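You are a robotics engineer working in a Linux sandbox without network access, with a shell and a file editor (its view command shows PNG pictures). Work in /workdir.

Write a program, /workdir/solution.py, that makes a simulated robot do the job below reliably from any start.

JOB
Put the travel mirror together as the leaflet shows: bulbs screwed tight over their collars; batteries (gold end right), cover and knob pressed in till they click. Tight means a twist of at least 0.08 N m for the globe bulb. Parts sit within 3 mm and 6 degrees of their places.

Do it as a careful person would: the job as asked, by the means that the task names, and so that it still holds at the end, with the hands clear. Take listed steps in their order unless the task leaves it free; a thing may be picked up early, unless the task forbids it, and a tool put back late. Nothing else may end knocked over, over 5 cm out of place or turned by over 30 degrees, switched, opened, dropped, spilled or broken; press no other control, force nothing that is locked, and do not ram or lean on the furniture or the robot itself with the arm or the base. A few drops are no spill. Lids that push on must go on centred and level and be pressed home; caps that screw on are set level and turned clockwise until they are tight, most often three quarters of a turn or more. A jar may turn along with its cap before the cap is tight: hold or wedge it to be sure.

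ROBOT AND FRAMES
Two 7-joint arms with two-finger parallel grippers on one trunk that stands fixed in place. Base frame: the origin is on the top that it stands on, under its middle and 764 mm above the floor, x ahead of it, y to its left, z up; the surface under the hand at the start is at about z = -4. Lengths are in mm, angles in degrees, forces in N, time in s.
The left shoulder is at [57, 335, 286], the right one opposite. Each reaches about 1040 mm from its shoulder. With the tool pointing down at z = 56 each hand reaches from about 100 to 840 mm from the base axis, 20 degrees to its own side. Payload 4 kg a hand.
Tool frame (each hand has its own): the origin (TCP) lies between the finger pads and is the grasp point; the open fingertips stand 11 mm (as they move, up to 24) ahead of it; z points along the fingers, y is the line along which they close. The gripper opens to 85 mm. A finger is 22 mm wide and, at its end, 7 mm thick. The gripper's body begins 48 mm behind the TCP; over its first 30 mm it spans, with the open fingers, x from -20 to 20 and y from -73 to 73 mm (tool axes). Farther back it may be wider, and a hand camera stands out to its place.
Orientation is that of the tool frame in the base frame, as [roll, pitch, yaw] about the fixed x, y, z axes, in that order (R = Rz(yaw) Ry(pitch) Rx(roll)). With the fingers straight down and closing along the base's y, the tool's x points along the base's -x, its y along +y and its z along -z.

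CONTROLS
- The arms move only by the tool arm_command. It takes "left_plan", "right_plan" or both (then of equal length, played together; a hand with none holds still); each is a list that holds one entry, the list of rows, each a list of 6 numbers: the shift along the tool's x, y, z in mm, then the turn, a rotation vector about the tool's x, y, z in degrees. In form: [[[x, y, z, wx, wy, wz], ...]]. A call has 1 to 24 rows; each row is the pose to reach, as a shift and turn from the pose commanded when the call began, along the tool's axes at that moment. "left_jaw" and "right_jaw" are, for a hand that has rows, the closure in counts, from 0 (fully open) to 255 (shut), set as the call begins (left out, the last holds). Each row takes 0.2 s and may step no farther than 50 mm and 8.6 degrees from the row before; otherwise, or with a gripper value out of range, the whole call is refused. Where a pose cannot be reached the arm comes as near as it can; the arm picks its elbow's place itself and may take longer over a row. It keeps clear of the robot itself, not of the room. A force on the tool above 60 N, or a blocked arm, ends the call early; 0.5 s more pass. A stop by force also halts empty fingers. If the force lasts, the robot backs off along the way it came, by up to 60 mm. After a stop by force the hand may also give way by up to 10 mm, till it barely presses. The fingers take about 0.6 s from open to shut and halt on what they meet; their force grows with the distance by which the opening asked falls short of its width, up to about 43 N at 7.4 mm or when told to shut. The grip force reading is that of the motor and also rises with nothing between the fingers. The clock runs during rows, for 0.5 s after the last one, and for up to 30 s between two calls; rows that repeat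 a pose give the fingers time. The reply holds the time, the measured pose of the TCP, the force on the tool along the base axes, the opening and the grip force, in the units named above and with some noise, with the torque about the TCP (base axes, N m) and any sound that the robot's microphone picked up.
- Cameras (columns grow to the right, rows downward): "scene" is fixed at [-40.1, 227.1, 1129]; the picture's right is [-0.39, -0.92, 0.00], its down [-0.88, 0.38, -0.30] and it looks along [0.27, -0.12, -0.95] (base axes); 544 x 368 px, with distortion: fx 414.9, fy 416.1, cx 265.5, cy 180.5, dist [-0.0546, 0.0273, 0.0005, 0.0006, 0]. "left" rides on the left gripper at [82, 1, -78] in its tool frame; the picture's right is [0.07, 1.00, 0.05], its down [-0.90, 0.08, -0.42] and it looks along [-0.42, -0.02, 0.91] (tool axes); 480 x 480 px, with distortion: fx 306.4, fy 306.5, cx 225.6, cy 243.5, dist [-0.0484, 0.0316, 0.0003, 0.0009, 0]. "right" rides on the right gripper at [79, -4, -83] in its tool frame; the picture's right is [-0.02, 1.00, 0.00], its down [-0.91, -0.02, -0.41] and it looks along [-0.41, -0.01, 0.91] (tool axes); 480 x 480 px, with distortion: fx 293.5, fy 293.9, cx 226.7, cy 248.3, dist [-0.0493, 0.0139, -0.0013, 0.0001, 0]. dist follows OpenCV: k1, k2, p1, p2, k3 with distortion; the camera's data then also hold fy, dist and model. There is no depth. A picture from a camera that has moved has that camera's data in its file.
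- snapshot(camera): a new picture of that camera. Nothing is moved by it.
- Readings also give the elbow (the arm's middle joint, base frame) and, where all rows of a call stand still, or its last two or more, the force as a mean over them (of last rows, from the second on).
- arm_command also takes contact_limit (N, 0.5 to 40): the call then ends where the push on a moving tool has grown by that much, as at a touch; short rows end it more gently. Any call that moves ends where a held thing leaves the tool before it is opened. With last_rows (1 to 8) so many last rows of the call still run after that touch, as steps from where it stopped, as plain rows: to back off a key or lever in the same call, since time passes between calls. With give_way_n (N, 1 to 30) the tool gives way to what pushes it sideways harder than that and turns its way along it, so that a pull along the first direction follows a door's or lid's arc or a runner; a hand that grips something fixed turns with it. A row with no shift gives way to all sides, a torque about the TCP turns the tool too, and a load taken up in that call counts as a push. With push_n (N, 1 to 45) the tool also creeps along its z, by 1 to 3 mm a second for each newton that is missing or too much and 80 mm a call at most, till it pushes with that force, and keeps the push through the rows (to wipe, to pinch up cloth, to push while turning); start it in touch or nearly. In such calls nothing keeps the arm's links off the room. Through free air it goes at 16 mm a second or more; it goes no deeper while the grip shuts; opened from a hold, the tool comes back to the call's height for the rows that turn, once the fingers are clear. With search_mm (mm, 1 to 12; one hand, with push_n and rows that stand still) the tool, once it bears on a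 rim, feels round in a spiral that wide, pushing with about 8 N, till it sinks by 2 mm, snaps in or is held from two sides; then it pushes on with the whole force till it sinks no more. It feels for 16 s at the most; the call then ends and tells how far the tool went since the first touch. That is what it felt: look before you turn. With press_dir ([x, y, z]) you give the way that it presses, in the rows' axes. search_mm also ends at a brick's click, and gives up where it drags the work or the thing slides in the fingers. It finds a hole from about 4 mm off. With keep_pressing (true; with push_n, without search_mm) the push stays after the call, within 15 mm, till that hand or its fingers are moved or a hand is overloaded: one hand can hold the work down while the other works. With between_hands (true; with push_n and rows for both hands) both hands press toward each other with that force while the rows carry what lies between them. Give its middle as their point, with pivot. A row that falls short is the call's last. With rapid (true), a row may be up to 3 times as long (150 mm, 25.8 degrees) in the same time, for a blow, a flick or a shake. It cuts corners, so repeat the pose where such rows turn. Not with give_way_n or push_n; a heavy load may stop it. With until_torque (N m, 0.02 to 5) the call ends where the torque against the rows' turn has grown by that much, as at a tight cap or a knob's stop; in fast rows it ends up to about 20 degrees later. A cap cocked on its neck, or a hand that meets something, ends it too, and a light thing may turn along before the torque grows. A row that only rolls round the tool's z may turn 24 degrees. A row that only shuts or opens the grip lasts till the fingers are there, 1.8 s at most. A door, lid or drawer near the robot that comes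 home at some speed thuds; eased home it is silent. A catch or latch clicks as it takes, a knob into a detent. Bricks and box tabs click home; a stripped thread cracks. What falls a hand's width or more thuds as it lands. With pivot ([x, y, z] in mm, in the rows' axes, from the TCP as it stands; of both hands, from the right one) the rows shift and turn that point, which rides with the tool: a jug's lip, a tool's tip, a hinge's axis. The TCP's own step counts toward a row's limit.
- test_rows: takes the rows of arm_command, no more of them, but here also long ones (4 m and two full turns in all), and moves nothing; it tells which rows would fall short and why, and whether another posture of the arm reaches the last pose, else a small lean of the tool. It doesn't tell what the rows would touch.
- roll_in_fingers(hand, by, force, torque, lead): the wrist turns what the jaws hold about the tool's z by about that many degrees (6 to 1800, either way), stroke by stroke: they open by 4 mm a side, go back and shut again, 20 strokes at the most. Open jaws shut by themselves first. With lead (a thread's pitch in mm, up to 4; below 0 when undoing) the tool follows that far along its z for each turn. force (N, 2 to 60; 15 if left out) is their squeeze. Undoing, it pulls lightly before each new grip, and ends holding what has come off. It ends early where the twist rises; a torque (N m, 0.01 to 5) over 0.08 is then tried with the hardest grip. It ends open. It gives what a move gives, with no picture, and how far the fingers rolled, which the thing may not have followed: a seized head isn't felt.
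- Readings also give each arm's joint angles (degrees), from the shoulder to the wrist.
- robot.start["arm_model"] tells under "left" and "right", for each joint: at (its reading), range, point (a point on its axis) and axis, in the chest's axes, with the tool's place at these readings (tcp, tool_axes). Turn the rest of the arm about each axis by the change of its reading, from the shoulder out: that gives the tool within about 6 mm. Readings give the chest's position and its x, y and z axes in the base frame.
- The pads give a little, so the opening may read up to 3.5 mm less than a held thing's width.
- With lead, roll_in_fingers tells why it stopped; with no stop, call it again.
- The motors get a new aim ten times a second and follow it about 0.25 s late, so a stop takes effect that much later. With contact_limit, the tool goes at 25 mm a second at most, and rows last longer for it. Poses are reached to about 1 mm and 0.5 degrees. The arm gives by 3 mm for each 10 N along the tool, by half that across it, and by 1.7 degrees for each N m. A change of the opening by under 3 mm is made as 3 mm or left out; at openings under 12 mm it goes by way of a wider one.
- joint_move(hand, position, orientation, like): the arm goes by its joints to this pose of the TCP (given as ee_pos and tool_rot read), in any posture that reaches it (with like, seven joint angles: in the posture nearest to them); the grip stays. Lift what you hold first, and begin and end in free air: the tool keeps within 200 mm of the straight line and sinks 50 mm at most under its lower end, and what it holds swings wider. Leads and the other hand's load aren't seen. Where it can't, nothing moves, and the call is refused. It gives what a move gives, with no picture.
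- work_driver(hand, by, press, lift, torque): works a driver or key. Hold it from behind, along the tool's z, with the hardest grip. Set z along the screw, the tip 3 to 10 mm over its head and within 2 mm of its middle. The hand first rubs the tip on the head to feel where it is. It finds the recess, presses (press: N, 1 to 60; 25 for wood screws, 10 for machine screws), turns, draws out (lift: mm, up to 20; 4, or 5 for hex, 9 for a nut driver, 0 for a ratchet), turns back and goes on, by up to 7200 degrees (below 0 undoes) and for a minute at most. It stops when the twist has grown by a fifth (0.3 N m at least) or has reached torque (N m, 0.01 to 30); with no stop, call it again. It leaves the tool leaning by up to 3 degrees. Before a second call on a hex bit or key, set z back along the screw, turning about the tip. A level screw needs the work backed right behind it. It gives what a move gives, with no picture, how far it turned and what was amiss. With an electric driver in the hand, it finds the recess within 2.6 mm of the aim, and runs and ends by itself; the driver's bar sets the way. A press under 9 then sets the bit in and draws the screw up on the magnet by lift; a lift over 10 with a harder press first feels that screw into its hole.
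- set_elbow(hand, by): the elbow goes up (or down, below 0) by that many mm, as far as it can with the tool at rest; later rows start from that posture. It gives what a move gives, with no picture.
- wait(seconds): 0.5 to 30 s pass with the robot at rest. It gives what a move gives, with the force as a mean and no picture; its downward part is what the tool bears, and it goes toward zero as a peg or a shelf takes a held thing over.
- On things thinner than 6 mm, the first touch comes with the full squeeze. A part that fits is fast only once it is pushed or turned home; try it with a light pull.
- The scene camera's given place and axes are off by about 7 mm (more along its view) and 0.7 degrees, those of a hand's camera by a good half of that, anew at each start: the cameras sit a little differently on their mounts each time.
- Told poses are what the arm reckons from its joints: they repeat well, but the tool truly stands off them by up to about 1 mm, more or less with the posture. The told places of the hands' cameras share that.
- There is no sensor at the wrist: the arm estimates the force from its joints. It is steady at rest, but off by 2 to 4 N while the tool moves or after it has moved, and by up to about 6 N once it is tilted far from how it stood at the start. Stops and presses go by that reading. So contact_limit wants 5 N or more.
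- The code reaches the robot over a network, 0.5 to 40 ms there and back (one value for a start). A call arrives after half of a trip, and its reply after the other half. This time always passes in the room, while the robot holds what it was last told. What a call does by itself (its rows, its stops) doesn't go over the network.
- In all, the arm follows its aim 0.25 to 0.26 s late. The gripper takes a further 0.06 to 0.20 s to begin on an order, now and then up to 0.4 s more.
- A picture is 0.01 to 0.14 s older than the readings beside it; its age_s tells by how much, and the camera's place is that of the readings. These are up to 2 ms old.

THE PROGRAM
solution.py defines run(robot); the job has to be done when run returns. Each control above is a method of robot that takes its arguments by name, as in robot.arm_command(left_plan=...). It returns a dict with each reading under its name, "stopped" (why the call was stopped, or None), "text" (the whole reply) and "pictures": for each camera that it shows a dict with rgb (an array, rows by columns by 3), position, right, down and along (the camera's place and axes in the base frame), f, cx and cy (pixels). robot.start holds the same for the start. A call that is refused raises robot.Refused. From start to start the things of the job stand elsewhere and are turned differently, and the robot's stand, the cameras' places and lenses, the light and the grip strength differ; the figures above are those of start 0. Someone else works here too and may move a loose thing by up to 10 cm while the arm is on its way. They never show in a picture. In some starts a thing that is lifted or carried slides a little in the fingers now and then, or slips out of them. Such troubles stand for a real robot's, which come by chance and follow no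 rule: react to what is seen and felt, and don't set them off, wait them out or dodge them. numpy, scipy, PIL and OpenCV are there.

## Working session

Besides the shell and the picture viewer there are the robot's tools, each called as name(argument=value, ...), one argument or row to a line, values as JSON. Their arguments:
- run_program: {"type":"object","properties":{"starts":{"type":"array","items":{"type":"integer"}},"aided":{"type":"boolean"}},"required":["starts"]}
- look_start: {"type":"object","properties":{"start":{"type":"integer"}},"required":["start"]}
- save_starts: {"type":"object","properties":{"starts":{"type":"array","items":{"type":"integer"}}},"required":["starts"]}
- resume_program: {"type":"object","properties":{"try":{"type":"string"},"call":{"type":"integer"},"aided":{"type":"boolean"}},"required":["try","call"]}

Start 0 reads:
t: 0.0
left_ee_pos: [463.2, 284.3, 278.2]
left_tool_rot: [179.9, -0.1, -180.0]
left_force: [0.0, 0.0, 0.0]
left_torque: [0.0, 0.0, 0.0]
left_opening: 85.3
left_grip_force: 0.2
left_joint angles: [-31.5, 23.5, -54.1, 93.0, 19.7, 73.8, 154.1]
left_elbow: [195.2, 422.2, 674.0]
right_ee_pos: [448.2, -105.0, 294.8]
right_tool_rot: [-180.0, 0.0, 179.9]
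right_force: [0.0, 0.0, 0.0]
right_torque: [0.0, 0.0, 0.0]
right_opening: 85.3
right_grip_force: 0.1
right_joint angles: [7.2, 23.7, -34.3, 83.2, 13.5, 77.2, 137.7]
right_elbow: [224.9, -316.0, 673.0]
chest position: [-0.0, -0.0, 285.9]
chest axes: [[1.0, 0.0, 0.0], [0.0, 1.0, 0.0], [0.0, 0.0, 1.0]]
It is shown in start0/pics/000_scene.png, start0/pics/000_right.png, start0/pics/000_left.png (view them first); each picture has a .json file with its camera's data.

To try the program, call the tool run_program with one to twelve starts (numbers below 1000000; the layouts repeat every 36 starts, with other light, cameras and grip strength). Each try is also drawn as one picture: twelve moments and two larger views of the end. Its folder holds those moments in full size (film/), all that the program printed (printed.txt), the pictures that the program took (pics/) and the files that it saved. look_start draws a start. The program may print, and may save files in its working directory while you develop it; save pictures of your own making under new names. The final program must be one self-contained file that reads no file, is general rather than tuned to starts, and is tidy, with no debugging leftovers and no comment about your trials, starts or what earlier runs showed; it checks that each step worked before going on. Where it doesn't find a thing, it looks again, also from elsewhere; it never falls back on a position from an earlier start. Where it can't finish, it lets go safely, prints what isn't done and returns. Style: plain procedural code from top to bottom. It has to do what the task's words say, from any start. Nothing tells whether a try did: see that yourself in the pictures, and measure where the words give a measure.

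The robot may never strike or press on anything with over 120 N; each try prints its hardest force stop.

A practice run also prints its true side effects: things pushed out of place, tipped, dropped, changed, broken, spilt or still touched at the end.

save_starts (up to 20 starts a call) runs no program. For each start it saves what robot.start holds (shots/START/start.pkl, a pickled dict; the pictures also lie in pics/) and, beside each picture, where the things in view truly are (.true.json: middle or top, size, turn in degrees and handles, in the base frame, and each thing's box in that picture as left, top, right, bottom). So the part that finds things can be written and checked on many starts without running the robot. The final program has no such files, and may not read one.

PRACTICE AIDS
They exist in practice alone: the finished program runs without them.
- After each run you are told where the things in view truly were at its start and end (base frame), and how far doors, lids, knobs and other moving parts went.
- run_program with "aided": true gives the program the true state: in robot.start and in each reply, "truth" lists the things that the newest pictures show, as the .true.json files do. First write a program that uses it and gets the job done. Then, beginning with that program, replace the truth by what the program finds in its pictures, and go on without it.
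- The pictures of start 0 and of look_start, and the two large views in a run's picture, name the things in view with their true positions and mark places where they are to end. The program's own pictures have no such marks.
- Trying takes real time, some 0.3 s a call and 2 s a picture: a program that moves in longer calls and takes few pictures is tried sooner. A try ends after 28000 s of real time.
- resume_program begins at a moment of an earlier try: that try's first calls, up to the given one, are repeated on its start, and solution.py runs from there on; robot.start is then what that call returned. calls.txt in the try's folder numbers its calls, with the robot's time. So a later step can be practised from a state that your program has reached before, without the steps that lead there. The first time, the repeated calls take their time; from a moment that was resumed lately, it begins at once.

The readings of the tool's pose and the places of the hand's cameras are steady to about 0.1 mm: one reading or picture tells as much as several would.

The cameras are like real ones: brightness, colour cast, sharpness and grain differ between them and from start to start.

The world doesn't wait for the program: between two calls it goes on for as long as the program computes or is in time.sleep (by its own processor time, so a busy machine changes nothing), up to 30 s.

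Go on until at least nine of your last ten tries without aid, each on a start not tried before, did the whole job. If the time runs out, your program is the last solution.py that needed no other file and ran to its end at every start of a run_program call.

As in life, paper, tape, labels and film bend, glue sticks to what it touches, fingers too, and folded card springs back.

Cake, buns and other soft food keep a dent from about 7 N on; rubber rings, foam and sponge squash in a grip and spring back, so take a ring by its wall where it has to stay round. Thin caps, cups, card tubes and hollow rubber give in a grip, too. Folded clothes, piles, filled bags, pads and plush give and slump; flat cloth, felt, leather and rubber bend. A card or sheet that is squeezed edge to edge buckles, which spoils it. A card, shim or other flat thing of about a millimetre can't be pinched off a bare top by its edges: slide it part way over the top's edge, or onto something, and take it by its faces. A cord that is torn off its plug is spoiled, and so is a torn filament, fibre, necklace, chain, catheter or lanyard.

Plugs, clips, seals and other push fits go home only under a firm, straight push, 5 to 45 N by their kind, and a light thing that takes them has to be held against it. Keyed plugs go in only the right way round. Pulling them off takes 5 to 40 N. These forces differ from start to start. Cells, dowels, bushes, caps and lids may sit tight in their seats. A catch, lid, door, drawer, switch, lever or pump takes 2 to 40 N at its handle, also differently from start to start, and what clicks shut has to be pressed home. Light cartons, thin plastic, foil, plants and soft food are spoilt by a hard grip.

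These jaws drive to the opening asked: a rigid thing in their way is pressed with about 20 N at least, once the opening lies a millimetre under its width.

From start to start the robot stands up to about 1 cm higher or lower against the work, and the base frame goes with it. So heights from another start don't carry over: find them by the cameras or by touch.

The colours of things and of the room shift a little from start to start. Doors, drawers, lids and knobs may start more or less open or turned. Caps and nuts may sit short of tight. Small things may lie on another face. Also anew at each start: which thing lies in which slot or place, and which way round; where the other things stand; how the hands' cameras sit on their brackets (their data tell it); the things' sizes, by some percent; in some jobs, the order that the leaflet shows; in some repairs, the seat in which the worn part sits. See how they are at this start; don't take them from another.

```bash
cd /workdir; ls -laR . | head -50; cat start0/pics/*.json; nproc; free -g; python3 -c "import cv2, scipy, numpy; print(cv2.__version__, scipy.__version__, numpy.__version__)"; pip list 2>/dev/null
```

```text
.:
total 16
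drwxr-xr-x  4 agent agent 4096 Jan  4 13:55 .
drwxr-xr-x 22 root  root  4096 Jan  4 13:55 ..
drwxr-xr-x  2 agent agent 4096 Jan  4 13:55 pics
drwxr-xr-x  3 agent agent 4096 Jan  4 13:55 start0

./pics:
total 8
drwxr-xr-x 2 agent agent 4096 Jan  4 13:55 .
drwxr-xr-x 4 agent agent 4096 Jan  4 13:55 ..

./start0:
total 12
drwxr-xr-x 3 agent agent 4096 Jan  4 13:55 .
drwxr-xr-x 4 agent agent 4096 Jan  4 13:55 ..
drwxr-xr-x 2 agent agent 4096 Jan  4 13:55 pics

./start0/pics:
total 1008
drwxr-xr-x 2 agent agent   4096 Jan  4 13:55 .
drwxr-xr-x 3 agent agent   4096 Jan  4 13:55 ..
-rw-r--r-- 1 agent agent    274 Jan  1  1970 000_left.json
-rw-r--r-- 1 agent agent 348858 Jan  1  1970 000_left.png
-rw-r--r-- 1 agent agent    277 Jan  1  1970 000_right.json
-rw-r--r-- 1 agent agent 307731 Jan  1  1970 000_right.png
-rw-r--r-- 1 agent agent    273 Jan  1  1970 000_scene.json
-rw-r--r-- 1 agent agent 347084 Jan  1  1970 000_scene.png
{"position": [381.5, 284.8, 357.2], "right": [-0.0683, 0.9966, -0.0473], "down": [0.9048, 0.0819, 0.418], "along": [0.4205, -0.0143, -0.9072], "f": 306.4, "cx": 225.6, "cy": 243.5, "fy": 306.5, "dist": [-0.0484, 0.0316, 0.0003, 0.0009, 0], "model": "radial", "age_s": 0.041}{"position": [370.0, -109.4, 377.3], "right": [0.0181, 0.9998, -0.0003], "down": [0.9121, -0.0164, 0.4098], "along": [0.4097, -0.0078, -0.9122], "f": 293.5, "cx": 226.7, "cy": 248.3, "fy": 293.9, "dist": [-0.0493, 0.0139, -0.0013, 0.0001, 0], "model": "radial", "age_s": 0.036}{"position": [-40.1, 227.1, 1129.0], "right": [-0.3949, -0.9187, 0.0], "down": [-0.877, 0.3769, -0.298], "along": [0.2738, -0.1177, -0.9546], "f": 414.9, "cx": 265.5, "cy": 180.5, "fy": 416.1, "dist": [-0.0546, 0.0273, 0.0005, 0.0006, 0], "model": "radial", "age_s": 0.019}2
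               total        used        free      shared  buff/cache   available
Mem:               3           0           3           0           0           3
Swap:              0           0           0
4.12.0 1.16.1 2.3.5
```

View /workdir/start0/pics/000_scene.png

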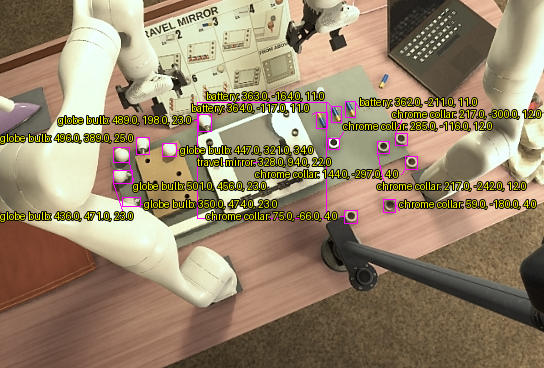

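View /workdir/start0/pics/000_right.png

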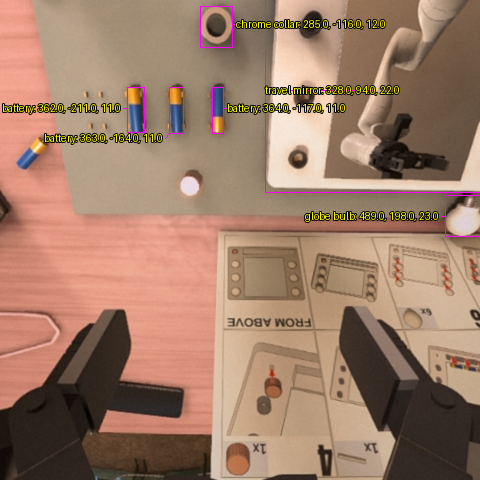

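View /workdir/start0/pics/000_left.png

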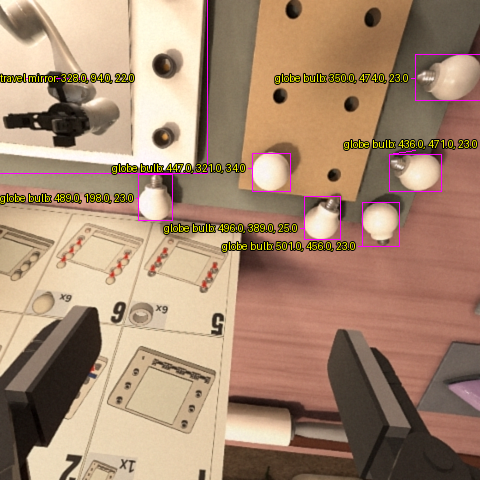

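save_starts(
  starts=[0,1,2,3,4,5,6,7,8,9,10,11,12,13,14,15,16,17,18,19],
)

```text
shots/0: start.pkl, pics/000_scene.true.json, pics/000_right.true.json, pics/000_left.true.json
shots/1: start.pkl, pics/000_scene.true.json, pics/000_right.true.json, pics/000_left.true.json
shots/2: start.pkl, pics/000_scene.true.json, pics/000_right.true.json, pics/000_left.true.json
shots/3: start.pkl, pics/000_scene.true.json, pics/000_right.true.json, pics/000_left.true.json
shots/4: start.pkl, pics/000_scene.true.json, pics/000_right.true.json, pics/000_left.true.json
shots/5: start.pkl, pics/000_scene.true.json, pics/000_right.true.json, pics/000_left.true.json
shots/6: start.pkl, pics/000_scene.true.json, pics/000_right.true.json, pics/000_left.true.json
shots/7: start.pkl, pics/000_scene.true.json, pics/000_right.true.json, pics/000_left.true.json
shots/8: start.pkl, pics/000_scene.true.json, pics/000_right.true.json, pics/000_left.true.json
shots/9: start.pkl, pics/000_scene.true.json, pics/000_right.true.json, pics/000_left.true.json
shots/10: start.pkl, pics/000_scene.true.json, pics/000_right.true.json, pics/000_left.true.json
shots/11: start.pkl, pics/000_scene.true.json, pics/000_right.true.json, pics/000_left.true.json
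shots/12: start.pkl, pics/000_scene.true.json, pics/000_right.true.json, pics/000_left.true.json
shots/13: start.pkl, pics/000_scene.true.json, pics/000_right.true.json, pics/000_left.true.json
shots/14: start.pkl, pics/000_scene.true.json, pics/000_right.true.json, pics/000_left.true.json
shots/15: start.pkl, pics/000_scene.true.json, pics/000_right.true.json, pics/000_left.true.json
shots/16: start.pkl, pics/000_scene.true.json, pics/000_right.true.json, pics/000_left.true.json
shots/17: start.pkl, pics/000_scene.true.json, pics/000_right.true.json, pics/000_left.true.json
shots/18: start.pkl, pics/000_scene.true.json, pics/000_right.true.json, pics/000_left.true.json
shots/19: start.pkl, pics/000_scene.true.json, pics/000_right.true.json, pics/000_left.true.json
```

look_start(
  start=1,
)

```text
t: 0.0
left_ee_pos: [436.7, 144.3, 293.7]
left_tool_rot: [-180.0, 0.0, -180.0]
left_force: [0.0, 0.0, 0.0]
left_torque: [0.0, 0.0, 0.0]
left_opening: 85.2
left_grip_force: 0.1
left_joint angles: [-1.3, 20.4, -38.5, 88.8, 13.0, 75.3, 141.3]
left_elbow: [203.0, 339.8, 680.9]
right_ee_pos: [382.5, -254.1, 354.4]
right_tool_rot: [179.9, -0.3, 180.0]
right_force: [0.0, 0.0, 0.0]
right_torque: [0.0, 0.0, 0.0]
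right_opening: 85.2
right_grip_force: 0.1
right_joint angles: [123.7, -30.2, 75.9, 96.4, 28.9, 91.5, 130.9]
right_elbow: [183.1, -496.1, 653.0]
chest position: [-0.1, -0.0, 285.8]
chest axes: [[1.0, -0.0005, 0.0], [0.0005, 1.0, 0.0], [0.0, 0.0, 1.0]]
pictures: runs/002_start1/pics/000_scene.png, runs/002_start1/pics/000_right.png, runs/002_start1/pics/000_left.png
```

```bash
cd /workdir; ls shots/0 shots/0/pics; for f in shots/0/pics/*.true.json; do echo $f; cat $f; echo; done; python3 -c "
import pickle
d=pickle.load(open('shots/0/start.pkl','rb'))
for k,v in d.items():
    if k=='pictures':
        for c,p in v.items(): print(c,{a:(b if a!='rgb' else b.shape) for a,b in p.items()})
    else: print(k,repr(v))
"
```

```text
shots/0:
pics
start.pkl

shots/0/pics:
000_left.json
000_left.png
000_left.true.json
000_right.json
000_right.png
000_right.true.json
000_scene.json
000_scene.png
000_scene.true.json
shots/0/pics/000_left.true.json
{"time_s": 0.0, "things": [{"name": "travel mirror", "centre": [328.0, 94.0, 22.0], "size": [301.0, 254.0, 36.0], "yaw": -92.0, "tilt": 0, "foot_top_z": [5.0, 40.0], "box": [-33, -15, 207, 173]}, {"name": "chrome collar", "centre": [285.0, -116.0, 12.0], "size": [32.0, 32.0, 15.0], "yaw": -92.0, "tilt": 0, "foot_top_z": [5.0, 19.0]}, {"name": "chrome collar", "centre": [144.0, -297.0, 4.0], "size": [32.0, 32.0, 15.0], "yaw": -9.0, "tilt": 0, "foot_top_z": [-4.0, 11.0]}, {"name": "chrome collar", "centre": [59.0, -180.0, 4.0], "size": [32.0, 32.0, 15.0], "yaw": 16.0, "tilt": 0, "foot_top_z": [-4.0, 11.0]}, {"name": "chrome collar", "centre": [75.0, -66.0, 4.0], "size": [32.0, 32.0, 15.0], "yaw": 162.0, "tilt": 0, "foot_top_z": [-4.0, 11.0]}, {"name": "chrome collar", "centre": [217.0, -300.0, 12.0], "size": [32.0, 32.0, 15.0], "yaw": -76.0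, "tilt": 0, "foot_top_z": [5.0, 19.0]}, {"name": "chrome collar", "centre": [217.0, -242.0, 12.0], "size": [32.0, 32.0, 15.0], "yaw": -92.0, "tilt": 0, "foot_top_z": [5.0, 19.0]}, {"name": "globe bulb", "centre": [447.0, 321.0, 34.0], "size": [38.0, 38.0, 53.0], "yaw": -92.0, "tilt": 0, "foot_top_z": [7.0, 60.0], "box": [252, 153, 290, 191]}, {"name": "globe bulb", "centre": [489.0, 198.0, 23.0], "size": [38.0, 38.0, 53.0], "yaw": 179.0, "tilt": 90, "foot_top_z": [5.0, 42.0], "box": [138, 174, 172, 220]}, {"name": "globe bulb", "centre": [350.0, 474.0, 23.0], "size": [38.0, 38.0, 53.0], "yaw": -94.0, "tilt": 90, "foot_top_z": [5.0, 42.0], "box": [415, 54, 481, 100]}, {"name": "globe bulb", "centre": [496.0, 389.0, 25.0], "size": [38.0, 38.0, 53.0], "yaw": -15.0, "tilt": 98, "foot_top_z": [3.0, 47.0], "box": [304, 196, 340, 239]}, {"name": "globe bulb", "centre": [501.0, 456.0, 23.0], "size": [38.0, 38.0, 53.0], "yaw": 23.0, "tilt": 90, "foot_top_z": [5.0, 42.0], "box": [362, 202, 399, 246]}, {"name": "globe bulb", "centre": [436.0, 471.0, 23.0], "size": [38.0, 38.0, 53.0], "yaw": -110.0, "tilt": 90, "foot_top_z": [5.0, 42.0], "box": [389, 154, 441, 191]}, {"name": "battery", "centre": [364.0, -117.0, 11.0], "size": [47.0, 13.0, 13.0], "yaw": -2.0, "tilt": 8, "foot_top_z": [4.0, 19.0]}, {"name": "battery", "centre": [363.0, -164.0, 11.0], "size": [47.0, 13.0, 13.0], "yaw": 178.0, "tilt": 8, "foot_top_z": [4.0, 19.0]}, {"name": "battery", "centre": [362.0, -211.0, 11.0], "size": [47.0, 13.0, 13.0], "yaw": 178.0, "tilt": 8, "foot_top_z": [4.0, 19.0]}]}
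shots/0/pics/000_right.true.json
{"time_s": 0.0, "things": [{"name": "travel mirror", "centre": [328.0, 94.0, 22.0], "size": [301.0, 254.0, 36.0], "yaw": -92.0, "tilt": 0, "foot_top_z": [5.0, 40.0], "box": [265, -13, 486, 192]}, {"name": "chrome collar", "centre": [285.0, -116.0, 12.0], "size": [32.0, 32.0, 15.0], "yaw": -92.0, "tilt": 0, "foot_top_z": [5.0, 19.0], "box": [200, 6, 232, 47]}, {"name": "chrome collar", "centre": [144.0, -297.0, 4.0], "size": [32.0, 32.0, 15.0], "yaw": -9.0, "tilt": 0, "foot_top_z": [-4.0, 11.0]}, {"name": "chrome collar", "centre": [59.0, -180.0, 4.0], "size": [32.0, 32.0, 15.0], "yaw": 16.0, "tilt": 0, "foot_top_z": [-4.0, 11.0]}, {"name": "chrome collar", "centre": [75.0, -66.0, 4.0], "size": [32.0, 32.0, 15.0], "yaw": 162.0, "tilt": 0, "foot_top_z": [-4.0, 11.0]}, {"name": "chrome collar", "centre": [217.0, -300.0, 12.0], "size": [32.0, 32.0, 15.0], "yaw": -76.0, "tilt": 0, "foot_top_z": [5.0, 19.0]}, {"name": "chrome collar", "centre": [217.0, -242.0, 12.0], "size": [32.0, 32.0, 15.0], "yaw": -92.0, "tilt": 0, "foot_top_z": [5.0, 19.0]}, {"name": "globe bulb", "centre": [447.0, 321.0, 34.0], "size": [38.0, 38.0, 53.0], "yaw": -92.0, "tilt": 0, "foot_top_z": [7.0, 60.0]}, {"name": "globe bulb", "centre": [489.0, 198.0, 23.0], "size": [38.0, 38.0, 53.0], "yaw": 179.0, "tilt": 90, "foot_top_z": [5.0, 42.0], "box": [445, 195, 481, 236]}, {"name": "globe bulb", "centre": [350.0, 474.0, 23.0], "size": [38.0, 38.0, 53.0], "yaw": -94.0, "tilt": 90, "foot_top_z": [5.0, 42.0]}, {"name": "globe bulb", "centre": [496.0, 389.0, 25.0], "size": [38.0, 38.0, 53.0], "yaw": -15.0, "tilt": 98, "foot_top_z": [3.0, 47.0]}, {"name": "globe bulb", "centre": [501.0, 456.0, 23.0], "size": [38.0, 38.0, 53.0], "yaw": 23.0, "tilt": 90, "foot_top_z": [5.0, 42.0]},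 {"name": "globe bulb", "centre": [436.0, 471.0, 23.0], "size": [38.0, 38.0, 53.0], "yaw": -110.0, "tilt": 90, "foot_top_z": [5.0, 42.0]}, {"name": "battery", "centre": [364.0, -117.0, 11.0], "size": [47.0, 13.0, 13.0], "yaw": -2.0, "tilt": 8, "foot_top_z": [4.0, 19.0], "box": [212, 87, 223, 133]}, {"name": "battery", "centre": [363.0, -164.0, 11.0], "size": [47.0, 13.0, 13.0], "yaw": 178.0, "tilt": 8, "foot_top_z": [4.0, 19.0], "box": [169, 87, 183, 133]}, {"name": "battery", "centre": [362.0, -211.0, 11.0], "size": [47.0, 13.0, 13.0], "yaw": 178.0, "tilt": 8, "foot_top_z": [4.0, 19.0], "box": [127, 87, 144, 132]}]}
shots/0/pics/000_scene.true.json
{"time_s": 0.0, "things": [{"name": "travel mirror", "centre": [328.0, 94.0, 22.0], "size": [301.0, 254.0, 36.0], "yaw": -92.0, "tilt": 0, "foot_top_z": [5.0, 40.0], "box": [197, 102, 326, 218]}, {"name": "chrome collar", "centre": [285.0, -116.0, 12.0], "size": [32.0, 32.0, 15.0], "yaw": -92.0, "tilt": 0, "foot_top_z": [5.0, 19.0], "box": [328, 138, 339, 149]}, {"name": "chrome collar", "centre": [144.0, -297.0, 4.0], "size": [32.0, 32.0, 15.0], "yaw": -9.0, "tilt": 0, "foot_top_z": [-4.0, 11.0], "box": [405, 156, 417, 169]}, {"name": "chrome collar", "centre": [59.0, -180.0, 4.0], "size": [32.0, 32.0, 15.0], "yaw": 16.0, "tilt": 0, "foot_top_z": [-4.0, 11.0], "box": [383, 199, 395, 212]}, {"name": "chrome collar", "centre": [75.0, -66.0, 4.0], "size": [32.0, 32.0, 15.0], "yaw": 162.0, "tilt": 0, "foot_top_z": [-4.0, 11.0], "box": [344, 210, 357, 223]}, {"name": "chrome collar", "centre": [217.0, -300.0, 12.0], "size": [32.0, 32.0, 15.0], "yaw": -76.0, "tilt": 0, "foot_top_z": [5.0, 19.0], "box": [395, 133, 407, 145]}, {"name": "chrome collar", "centre": [217.0, -242.0, 12.0], "size": [32.0, 32.0, 15.0], "yaw": -92.0, "tilt":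 0, "foot_top_z": [5.0, 19.0], "box": [377, 141, 389, 153]}, {"name": "globe bulb", "centre": [447.0, 321.0, 34.0], "size": [38.0, 38.0, 53.0], "yaw": -92.0, "tilt": 0, "foot_top_z": [7.0, 60.0], "box": [162, 143, 176, 156]}, {"name": "globe bulb", "centre": [489.0, 198.0, 23.0], "size": [38.0, 38.0, 53.0], "yaw": 179.0, "tilt": 90, "foot_top_z": [5.0, 42.0], "box": [198, 114, 211, 131]}, {"name": "globe bulb", "centre": [350.0, 474.0, 23.0], "size": [38.0, 38.0, 53.0], "yaw": -94.0, "tilt": 90, "foot_top_z": [5.0, 42.0], "box": [122, 197, 140, 206]}, {"name": "globe bulb", "centre": [496.0, 389.0, 25.0], "size": [38.0, 38.0, 53.0], "yaw": -15.0, "tilt": 98, "foot_top_z": [3.0, 47.0], "box": [136, 137, 149, 154]}, {"name": "globe bulb", "centre": [501.0, 456.0, 23.0], "size": [38.0, 38.0, 53.0], "yaw": 23.0, "tilt": 90, "foot_top_z": [5.0, 42.0], "box": [113, 147, 129, 162]}, {"name": "globe bulb", "centre": [436.0, 471.0, 23.0], "size": [38.0, 38.0, 53.0], "yaw": -110.0, "tilt": 90, "foot_top_z": [5.0, 42.0], "box": [113, 170, 132, 183]}, {"name": "battery", "centre": [364.0, -117.0, 11.0], "size": [47.0, 13.0, 13.0], "yaw": -2.0, "tilt": 8, "foot_top_z": [4.0, 19.0], "box": [316, 112, 327, 128]}, {"name": "battery", "centre": [363.0, -164.0, 11.0], "size": [47.0, 13.0, 13.0], "yaw": 178.0, "tilt": 8, "foot_top_z": [4.0, 19.0], "box": [331, 106, 341, 122]}, {"name": "battery", "centre": [362.0, -211.0, 11.0], "size": [47.0, 13.0, 13.0], "yaw": 178.0, "tilt": 8, "foot_top_z": [4.0, 19.0], "box": [345, 101, 355, 117]}]}
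stopped None
text 't: 0.0\nleft_ee_pos: [463.2, 284.3, 278.2]\nleft_tool_rot: [179.9, -0.1, -180.0]\nleft_force: [0.0, 0.0, 0.0]\nleft_torque: [0.0, 0.0, 0.0]\nleft_opening: 85.3\nleft_grip_force: 0.2\nleft_joint angles: [-31.5, 23.5, -54.1, 93.0, 19.7, 73.8, 154.1]\nleft_elbow: [195.2, 422.2, 674.0]\nright_ee_pos: [448.2, -105.0, 294.8]\nright_tool_rot: [-180.0, 0.0, 179.9]\nright_force: [0.0, 0.0, 0.0]\nright_torque: [0.0, 0.0, 0.0]\nright_opening: 85.3\nright_grip_force: 0.1\nright_joint angles: [7.2, 23.7, -34.3, 83.2, 13.5, 77.2, 137.7]\nright_elbow: [224.9, -316.0, 673.0]\nchest position: [-0.0, -0.0, 285.9]\nchest axes: [[1.0, 0.0, 0.0], [0.0, 1.0, 0.0], [0.0, 0.0, 1.0]]'
t 0.0
left_ee_pos [463.2, 284.3, 278.2]
left_tool_rot [179.9, -0.1, -180.0]
left_force [0.0, 0.0, 0.0]
left_torque [0.0, 0.0, 0.0]
left_opening 85.3
left_grip_force 0.2
left_joint angles [-31.5, 23.5, -54.1, 93.0, 19.7, 73.8, 154.1]
left_elbow [195.2, 422.2, 674.0]
right_ee_pos [448.2, -105.0, 294.8]
right_tool_rot [-180.0, 0.0, 179.9]
right_force [0.0, 0.0, 0.0]
right_torque [0.0, 0.0, 0.0]
right_opening 85.3
right_grip_force 0.1
right_joint angles [7.2, 23.7, -34.3, 83.2, 13.5, 77.2, 137.7]
right_elbow [224.9, -316.0, 673.0]
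chest position [-0.0, -0.0, 285.9]
chest axes [[1.0, 0.0, 0.0], [0.0, 1.0, 0.0], [0.0, 0.0, 1.0]]
scene {'position': array([ -40.1,  227.1, 1129. ]), 'right': array([-0.3949, -0.9187,  0.    ]), 'down': array([-0.877 ,  0.3769, -0.298 ]), 'along': array([ 0.2738, -0.1177, -0.9546]), 'f': 414.9, 'cx': 265.5, 'cy': 180.5, 'fy': 416.1, 'dist': array([-0.0546,  0.0273,  0.0005,  0.0006,  0.    ]), 'model': 'radial', 'age_s': 0.019, 'rgb': (368, 544, 3)}
right {'position': array([ 370. , -109.4,  377.3]), 'right': array([ 1.810e-02,  9.998e-01, -3.000e-04]), 'down': array([ 0.9121, -0.0164,  0.4098]), 'along': array([ 0.4097, -0.0078, -0.9122]), 'f': 293.5, 'cx': 226.7, 'cy': 248.3, 'fy': 293.9, 'dist': array([-0.0493,  0.0139, -0.0013,  0.0001,  0.    ]), 'model': 'radial', 'age_s': 0.036, 'rgb': (480, 480, 3)}
left {'position': array([381.5, 284.8, 357.2]), 'right': array([-0.0683,  0.9966, -0.0473]), 'down': array([0.9048, 0.0819, 0.418 ]), 'along': array([ 0.4205, -0.0143, -0.9072]), 'f': 306.4, 'cx': 225.6, 'cy': 243.5, 'fy': 306.5, 'dist': array([-0.0484,  0.0316,  0.0003,  0.0009,  0.    ]), 'model': 'radial', 'age_s': 0.041, 'rgb': (480, 480, 3)}
arm_model {'left': {'at': [-31.5, 23.45, -54.12, 92.96, 19.67, 73.81, 154.06], 'range': [[-175.0, 175.0], [-126.0, 126.0], [-175.0, 175.0], [2.0, 145.0], [-175.0, 175.0], [-117.0, 117.0], [-175.0, 175.0]], 'point': [[60.0, 330.0, -128.3], [57.2, 334.6, 0.0], [125.3, 383.8, 193.0], [194.6, 421.9, 388.1], [372.4, 328.6, 331.7], [463.7, 284.0, 302.0], [463.5, 284.0, 134.6]], 'axis': [[0.0, 0.0, -1.0], [-0.5225, 0.8527, 0.0], [0.3394, 0.208, 0.9174], [0.3276, 0.8881, -0.3225], [0.8631, -0.4202, -0.2803], [0.4379, 0.899, 0.0007], [-0.0011, 0.0013, -1.0]], 'slides': [False, False, False, False, False, False, False], 'tcp': [463.3,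 284.2, -7.5], 'tool_axes': [[-1.0, 0.0005, 0.0011], [0.0005, 1.0, 0.0013], [-0.0011, 0.0013, -1.0]]}, 'right': {'at': [7.17, 23.68, -34.3, 83.25, 13.46, 77.2, 137.73], 'range': [[-175.0, 175.0], [-126.0, 126.0], [-175.0, 175.0], [2.0, 145.0], [-175.0, 175.0], [-117.0, 117.0], [-175.0, 175.0]], 'point': [[60.0, -330.0, -128.3], [60.7, -335.3, 0.0], [145.3, -331.1, 192.7], [225.2, -315.7, 386.8], [371.8, -174.4, 342.0], [448.2, -104.9, 318.6], [448.2, -104.9, 151.1]], 'axis': [[0.0, 0.0, 1.0], [-0.1248, 0.9922, 0.0], [-0.3984, -0.0501, -0.9158], [-0.6152, 0.7552, 0.2263], [-0.7224, -0.655, 0.2217], [-0.6718, 0.7407, -0.0007], [-0.0003, 0.0006, 1.0]], 'slides': [False, False, False, False, False, False, False], 'tcp': [448.2, -105.0, 9.1], 'tool_axes': [[-1.0, 0.0011, -0.0003], [0.0011, 1.0, -0.0006], [0.0003, -0.0006, -1.0]]}}
```

save_starts(
  starts=[20,21,22,23,24,25],
)

```text
shots/20: start.pkl, pics/000_scene.true.json, pics/000_right.true.json, pics/000_left.true.json
shots/21: start.pkl, pics/000_scene.true.json, pics/000_right.true.json, pics/000_left.true.json
shots/22: start.pkl, pics/000_scene.true.json, pics/000_right.true.json, pics/000_left.true.json
shots/23: start.pkl, pics/000_scene.true.json, pics/000_right.true.json, pics/000_left.true.json
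shots/24: start.pkl, pics/000_scene.true.json, pics/000_right.true.json, pics/000_left.true.json
shots/25: start.pkl, pics/000_scene.true.json, pics/000_right.true.json, pics/000_left.true.json
```

View /workdir/runs/002_start1/pics/000_scene.png

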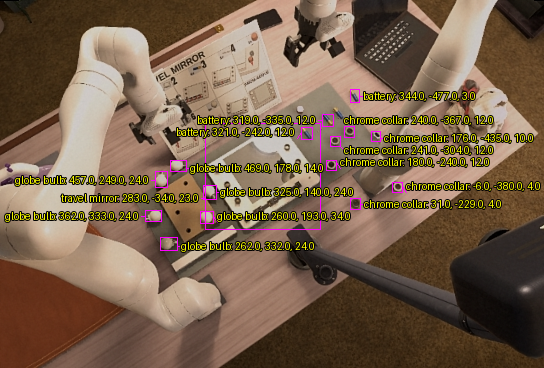

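```bash
cd /workdir; mkdir -p v dev; cat > dev/mont.py <<'E'
import cv2,sys,numpy as np
def mont(files,out,cols,scale=1.0,crop=None):
    ims=[]
    for f in files:
        im=cv2.imread(f) if isinstance(f,str) else f
        if crop: im=im[crop[1]:crop[3],crop[0]:crop[2]]
        im=cv2.resize(im,None,fx=scale,fy=scale,interpolation=cv2.INTER_CUBIC if scale>1 else cv2.INTER_AREA)
        if isinstance(f,str): cv2.putText(im,f[-34:],(3,12),0,0.42,(0,255,255),1)
        ims.append(im)
    h=max(i.shape[0] for i in ims);w=max(i.shape[1] for i in ims)
    rows=(len(ims)+cols-1)//cols
    o=np.zeros((rows*h,cols*w,3),np.uint8)
    for k,i in enumerate(ims): o[k//cols*h:k//cols*h+i.shape[0],k%cols*w:k%cols*w+i.shape[1]]=i
    cv2.imwrite(out,o)
if __name__=='__main__':
    mont(sys.argv[4:],sys.argv[1],int(sys.argv[2]),float(sys.argv[3]))
E
python3 dev/mont.py v/a.png 3 1.2 shots/{0,1,2,3,4,5,6,7,8,9,10,11}/pics/000_scene.png
python3 - <<'E'
import json
for s in range(26):
    d=json.load(open(f'shots/{s}/pics/000_scene.true.json'))
    print('==',s)
    for t in d['things']:
        if s<6 or t['name']=='travel mirror': print('  ',t['name'],t['centre'],t['size'],t['yaw'],t['tilt'],t['foot_top_z'], [k for k in t if k not in('name','centre','size','yaw','tilt','foot_top_z','box')])
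E
```

```text
== 0
   travel mirror [328.0, 94.0, 22.0] [301.0, 254.0, 36.0] -92.0 0 [5.0, 40.0] []
   chrome collar [285.0, -116.0, 12.0] [32.0, 32.0, 15.0] -92.0 0 [5.0, 19.0] []
   chrome collar [144.0, -297.0, 4.0] [32.0, 32.0, 15.0] -9.0 0 [-4.0, 11.0] []
   chrome collar [59.0, -180.0, 4.0] [32.0, 32.0, 15.0] 16.0 0 [-4.0, 11.0] []
   chrome collar [75.0, -66.0, 4.0] [32.0, 32.0, 15.0] 162.0 0 [-4.0, 11.0] []
   chrome collar [217.0, -300.0, 12.0] [32.0, 32.0, 15.0] -76.0 0 [5.0, 19.0] []
   chrome collar [217.0, -242.0, 12.0] [32.0, 32.0, 15.0] -92.0 0 [5.0, 19.0] []
   globe bulb [447.0, 321.0, 34.0] [38.0, 38.0, 53.0] -92.0 0 [7.0, 60.0] []
   globe bulb [489.0, 198.0, 23.0] [38.0, 38.0, 53.0] 179.0 90 [5.0, 42.0] []
   globe bulb [350.0, 474.0, 23.0] [38.0, 38.0, 53.0] -94.0 90 [5.0, 42.0] []
   globe bulb [496.0, 389.0, 25.0] [38.0, 38.0, 53.0] -15.0 98 [3.0, 47.0] []
   globe bulb [501.0, 456.0, 23.0] [38.0, 38.0, 53.0] 23.0 90 [5.0, 42.0] []
   globe bulb [436.0, 471.0, 23.0] [38.0, 38.0, 53.0] -110.0 90 [5.0, 42.0] []
   battery [364.0, -117.0, 11.0] [47.0, 13.0, 13.0] -2.0 8 [4.0, 19.0] []
   battery [363.0, -164.0, 11.0] [47.0, 13.0, 13.0] 178.0 8 [4.0, 19.0] []
   battery [362.0, -211.0, 11.0] [47.0, 13.0, 13.0] 178.0 8 [4.0, 19.0] []
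== 1
   travel mirror [283.0, -34.0, 23.0] [296.0, 250.0, 35.0] -91.0 0 [5.0, 40.0] []
   chrome collar [31.0, -229.0, 4.0] [31.0, 31.0, 15.0] -27.0 0 [-3.0, 11.0] []
   chrome collar [241.0, -304.0, 12.0] [31.0, 31.0, 15.0] -91.0 0 [5.0, 20.0] []
   chrome collar [240.0, -367.0, 12.0] [31.0, 31.0, 15.0] -91.0 0 [5.0, 20.0] []
   chrome collar [180.0, -240.0, 12.0] [31.0, 31.0, 15.0] -91.0 0 [5.0, 20.0] []
   chrome collar [176.0, -435.0, 10.0] [31.0, 31.0, 15.0] 177.0 27 [-3.0, 24.0] []
   chrome collar [-6.0, -380.0, 4.0] [31.0, 31.0, 15.0] 90.0 0 [-3.0, 11.0] []
   globe bulb [362.0, 333.0, 24.0] [37.0, 37.0, 52.0] 91.0 90 [5.0, 42.0] []
   globe bulb [262.0, 332.0, 24.0] [37.0, 37.0, 52.0] -124.0 90 [5.0, 42.0] []
   globe bulb [457.0, 249.0, 24.0] [37.0, 37.0, 52.0] -51.0 90 [5.0, 42.0] []
   globe bulb [469.0, 178.0, 14.0] [37.0, 37.0, 52.0] -19.0 74 [-18.0, 45.0] []
   globe bulb [260.0, 193.0, 34.0] [37.0, 37.0, 52.0] -91.0 0 [8.0, 60.0] []
   globe bulb [325.0, 140.0, 24.0] [37.0, 37.0, 52.0] -164.0 90 [5.0, 42.0] []
   battery [321.0, -242.0, 12.0] [46.0, 13.0, 13.0] -1.0 8 [4.0, 19.0] []
   battery [344.0, -477.0, 3.0] [46.0, 13.0, 13.0] -11.0 0 [-3.0, 10.0] []
   battery [319.0, -335.0, 12.0] [46.0, 13.0, 13.0] 179.0 8 [4.0, 19.0] []
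== 2
   travel mirror [375.0, 53.0, 26.0] [315.0, 266.0, 37.0] -101.0 0 [8.0, 45.0] []
   chrome collar [295.0, -158.0, 15.0] [34.0, 34.0, 15.0] -101.0 0 [8.0, 23.0] []
   chrome collar [282.0, -224.0, 15.0] [34.0, 34.0, 15.0] -101.0 0 [8.0, 23.0] []
   chrome collar [270.0, -289.0, 15.0] [34.0, 34.0, 15.0] -101.0 0 [8.0, 23.0] []
   chrome collar [229.0, -145.0, 15.0] [34.0, 34.0, 15.0] -101.0 0 [8.0, 23.0] []
   chrome collar [96.0, -199.0, 7.0] [34.0, 34.0, 15.0] -29.0 0 [-1.0, 14.0] []
   chrome collar [204.0, -277.0, 15.0] [34.0, 34.0, 15.0] -101.0 0 [8.0, 23.0] []
   globe bulb [538.0, 439.0, 27.0] [39.0, 39.0, 55.0] 128.0 90 [6.0, 49.0] []
   globe bulb [550.0, 341.0, 38.0] [39.0, 39.0, 55.0] -101.0 0 [11.0, 66.0] []
   globe bulb [595.0, 329.0, 27.0] [39.0, 39.0, 55.0] 169.0 90 [5.0, 49.0] []
   globe bulb [477.0, 355.0, 38.0] [39.0, 39.0, 55.0] -101.0 0 [11.0, 66.0] []
   globe bulb [377.0, 249.0, 24.0] [39.0, 39.0, 55.0] -18.0 67 [-9.0, 57.0] []
   globe bulb [386.0, 445.0, 27.0] [39.0, 39.0, 55.0] 142.0 90 [5.0, 50.0] []
   battery [377.0, -172.0, 15.0] [49.0, 14.0, 14.0] -11.0 8 [7.0, 23.0] []
   battery [368.0, -221.0, 15.0] [49.0, 14.0, 14.0] 169.0 8 [7.0, 23.0] []
   battery [359.0, -269.0, 15.0] [49.0, 14.0, 14.0] 169.0 8 [7.0, 23.0] []
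== 3
   travel mirror [359.0, 46.0, 24.0] [316.0, 266.0, 37.0] -84.0 0 [6.0, 43.0] []
   chrome collar [443.0, -342.0, 13.0] [34.0, 34.0, 15.0] -103.0 0 [6.0, 21.0] []
   chrome collar [352.0, -245.0, 13.0] [34.0, 34.0, 15.0] -84.0 0 [6.0, 21.0] []
   chrome collar [359.0, -312.0, 13.0] [34.0, 34.0, 15.0] -84.0 0 [6.0, 21.0] []
   chrome collar [102.0, -177.0, 5.0] [34.0, 34.0, 15.0] -103.0 0 [-3.0, 12.0] []
   chrome collar [222.0, -322.0, 5.0] [34.0, 34.0, 15.0] -8.0 0 [-3.0, 12.0] []
   chrome collar [304.0, -357.0, 13.0] [34.0, 34.0, 15.0] 178.0 0 [6.0, 21.0] []
   globe bulb [476.0, 421.0, 25.0] [39.0, 39.0, 55.0] -70.0 90 [5.0, 46.0] []
   globe bulb [497.0, 347.0, 22.0] [39.0, 39.0, 55.0] -102.0 67 [-11.0, 55.0] []
   globe bulb [335.0, 411.0, 25.0] [39.0, 39.0, 55.0] -113.0 90 [1.0, 50.0] []
   globe bulb [368.0, 365.0, 36.0] [39.0, 39.0, 55.0] -78.0 0 [9.0, 64.0] []
   globe bulb [303.0, 283.0, 36.0] [39.0, 39.0, 55.0] -58.0 0 [9.0, 64.0] []
   globe bulb [387.0, 239.0, 25.0] [39.0, 39.0, 55.0] -71.0 90 [1.0, 49.0] []
   battery [428.0, -169.0, 13.0] [50.0, 14.0, 14.0] 6.0 8 [5.0, 21.0] []
   battery [433.0, -218.0, 13.0] [50.0, 14.0, 14.0] -174.0 8 [5.0, 21.0] []
   battery [439.0, -267.0, 13.0] [50.0, 14.0, 14.0] -174.0 8 [5.0, 21.0] []
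== 4
   travel mirror [330.0, 41.0, 21.0] [318.0, 268.0, 38.0] -88.0 0 [2.0, 40.0] []
   chrome collar [70.0, -88.0, 1.0] [34.0, 34.0, 16.0] 152.0 0 [-7.0, 9.0] []
   chrome collar [299.0, -251.0, 10.0] [34.0, 34.0, 16.0] -88.0 0 [2.0, 18.0] []
   chrome collar [160.0, -246.0, 1.0] [34.0, 34.0, 16.0] -104.0 0 [-7.0, 9.0] []
   chrome collar [283.0, -409.0, 1.0] [34.0, 34.0, 16.0] -65.0 0 [-7.0, 9.0] []
   chrome collar [232.0, -253.0, 10.0] [34.0, 34.0, 16.0] -88.0 0 [2.0, 18.0] []
   chrome collar [234.0, -320.0, 10.0] [34.0, 34.0, 16.0] -88.0 0 [2.0, 18.0] []
   globe bulb [486.0, 204.0, 21.0] [40.0, 40.0, 56.0] -85.0 90 [-3.0, 46.0] []
   globe bulb [299.0, 433.0, 22.0] [40.0, 40.0, 56.0] 85.0 90 [-4.0, 48.0] []
   globe bulb [388.0, 413.0, 21.0] [40.0, 40.0, 56.0] 57.0 90 [-3.0, 46.0] []
   globe bulb [431.0, 436.0, 22.0] [40.0, 40.0, 56.0] 164.0 90 [-6.0, 50.0] []
   globe bulb [293.0, 284.0, 33.0] [40.0, 40.0, 56.0] 170.0 0 [5.0, 61.0] []
   globe bulb [291.0, 358.0, 33.0] [40.0, 40.0, 56.0] 97.0 0 [5.0, 61.0] []
   battery [382.0, -180.0, 9.0] [50.0, 14.0, 14.0] 2.0 8 [1.0, 17.0] []
   battery [383.0, -230.0, 9.0] [50.0, 14.0, 14.0] -178.0 8 [1.0, 17.0] []
   battery [458.0, -350.0, 9.0] [50.0, 14.0, 14.0] -29.0 11 [1.0, 17.0] []
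== 5
   travel mirror [317.0, 130.0, 27.0] [315.0, 266.0, 37.0] -82.0 0 [8.0, 46.0] []
   chrome collar [253.0, -293.0, 16.0] [33.0, 33.0, 15.0] 91.0 0 [8.0, 24.0] []
   chrome collar [320.0, -162.0, 16.0] [33.0, 33.0, 15.0] -82.0 0 [8.0, 24.0] []
   chrome collar [309.0, -274.0, 16.0] [33.0, 33.0, 15.0] -157.0 0 [8.0, 24.0] []
   chrome collar [244.0, -105.0, 16.0] [33.0, 33.0, 15.0] -82.0 0 [8.0, 24.0] []
   chrome collar [136.0, -164.0, 7.0] [33.0, 33.0, 15.0] 156.0 0 [-1.0, 15.0] []
   chrome collar [67.0, -211.0, 7.0] [33.0, 33.0, 15.0] 106.0 0 [-1.0, 15.0] []
   globe bulb [372.0, 536.0, 28.0] [39.0, 39.0, 55.0] -91.0 90 [8.0, 48.0] []
   globe bulb [439.0, 437.0, 28.0] [39.0, 39.0, 55.0] 130.0 90 [8.0, 48.0] []
   globe bulb [253.0, 364.0, 39.0] [39.0, 39.0, 55.0] -157.0 0 [11.0, 66.0] []
   globe bulb [325.0, 321.0, 28.0] [39.0, 39.0, 55.0] -179.0 90 [8.0, 48.0] []
   battery [393.0, -82.0, 15.0] [49.0, 14.0, 14.0] 8.0 8 [7.0, 23.0] []
   battery [431.0, -267.0, 15.0] [49.0, 14.0, 14.0] 5.0 0 [8.0, 22.0] []
   battery [407.0, -180.0, 15.0] [49.0, 14.0, 14.0] -172.0 8 [7.0, 23.0] []
   battery [414.0, -229.0, 15.0] [49.0, 14.0, 14.0] 8.0 8 [7.0, 23.0] []
   battery cover [167.0, 411.0, 18.0] [235.0, 28.0, 19.0] -82.0 0 [8.0, 27.0] []
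== 6
   travel mirror [306.0, 41.0, 18.0] [300.0, 253.0, 36.0] -93.0 0 [0.0, 36.0] []
== 7
   travel mirror [323.0, 100.0, 22.0] [308.0, 260.0, 37.0] -89.0 0 [3.0, 40.0] []
== 8
   travel mirror [376.0, -111.0, 24.0] [296.0, 250.0, 35.0] -77.0 0 [7.0, 42.0] []
== 9
   travel mirror [374.0, -325.0, 25.0] [316.0, 267.0, 38.0] -81.0 0 [6.0, 44.0] []
== 10
   travel mirror [294.0, 143.0, 20.0] [317.0, 268.0, 38.0] -90.0 0 [1.0, 38.0] []
== 11
   travel mirror [325.0, 131.0, 25.0] [301.0, 254.0, 36.0] -84.0 0 [7.0, 43.0] []
== 12
   travel mirror [306.0, 107.0, 20.0] [309.0, 261.0, 37.0] -88.0 0 [2.0, 38.0] []
== 13
   travel mirror [308.0, 131.0, 24.0] [309.0, 261.0, 37.0] -85.0 0 [5.0, 42.0] []
== 14
   travel mirror [328.0, 72.0, 19.0] [313.0, 264.0, 37.0] -93.0 0 [0.0, 37.0] []
== 15
   travel mirror [365.0, 92.0, 19.0] [317.0, 268.0, 38.0] -93.0 0 [0.0, 38.0] []
== 16
   travel mirror [351.0, 123.0, 27.0] [304.0, 256.0, 36.0] -99.0 0 [9.0, 45.0] []
== 17
   travel mirror [344.0, -120.0, 26.0] [304.0, 256.0, 36.0] -94.0 0 [8.0, 44.0] []
== 18
   travel mirror [331.0, 210.0, 26.0] [303.0, 256.0, 36.0] -104.0 0 [8.0, 44.0] []
== 19
   travel mirror [329.0, 93.0, 18.0] [302.0, 254.0, 36.0] -96.0 0 [0.0, 36.0] []
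== 20
   travel mirror [341.0, 44.0, 18.0] [299.0, 252.0, 35.0] -99.0 0 [0.0, 36.0] []
== 21
   travel mirror [349.0, 16.0, 22.0] [310.0, 261.0, 37.0] -89.0 0 [3.0, 40.0] []
== 22
   travel mirror [354.0, 76.0, 26.0] [315.0, 266.0, 37.0] -98.0 0 [7.0, 44.0] []
== 23
   travel mirror [347.0, -145.0, 20.0] [300.0, 253.0, 36.0] -84.0 0 [2.0, 38.0] []
== 24
   travel mirror [364.0, -134.0, 21.0] [307.0, 259.0, 36.0] -79.0 0 [3.0, 39.0] []
== 25
   travel mirror [439.0, -1.0, 22.0] [311.0, 263.0, 37.0] 129.0 0 [3.0, 40.0] []
```

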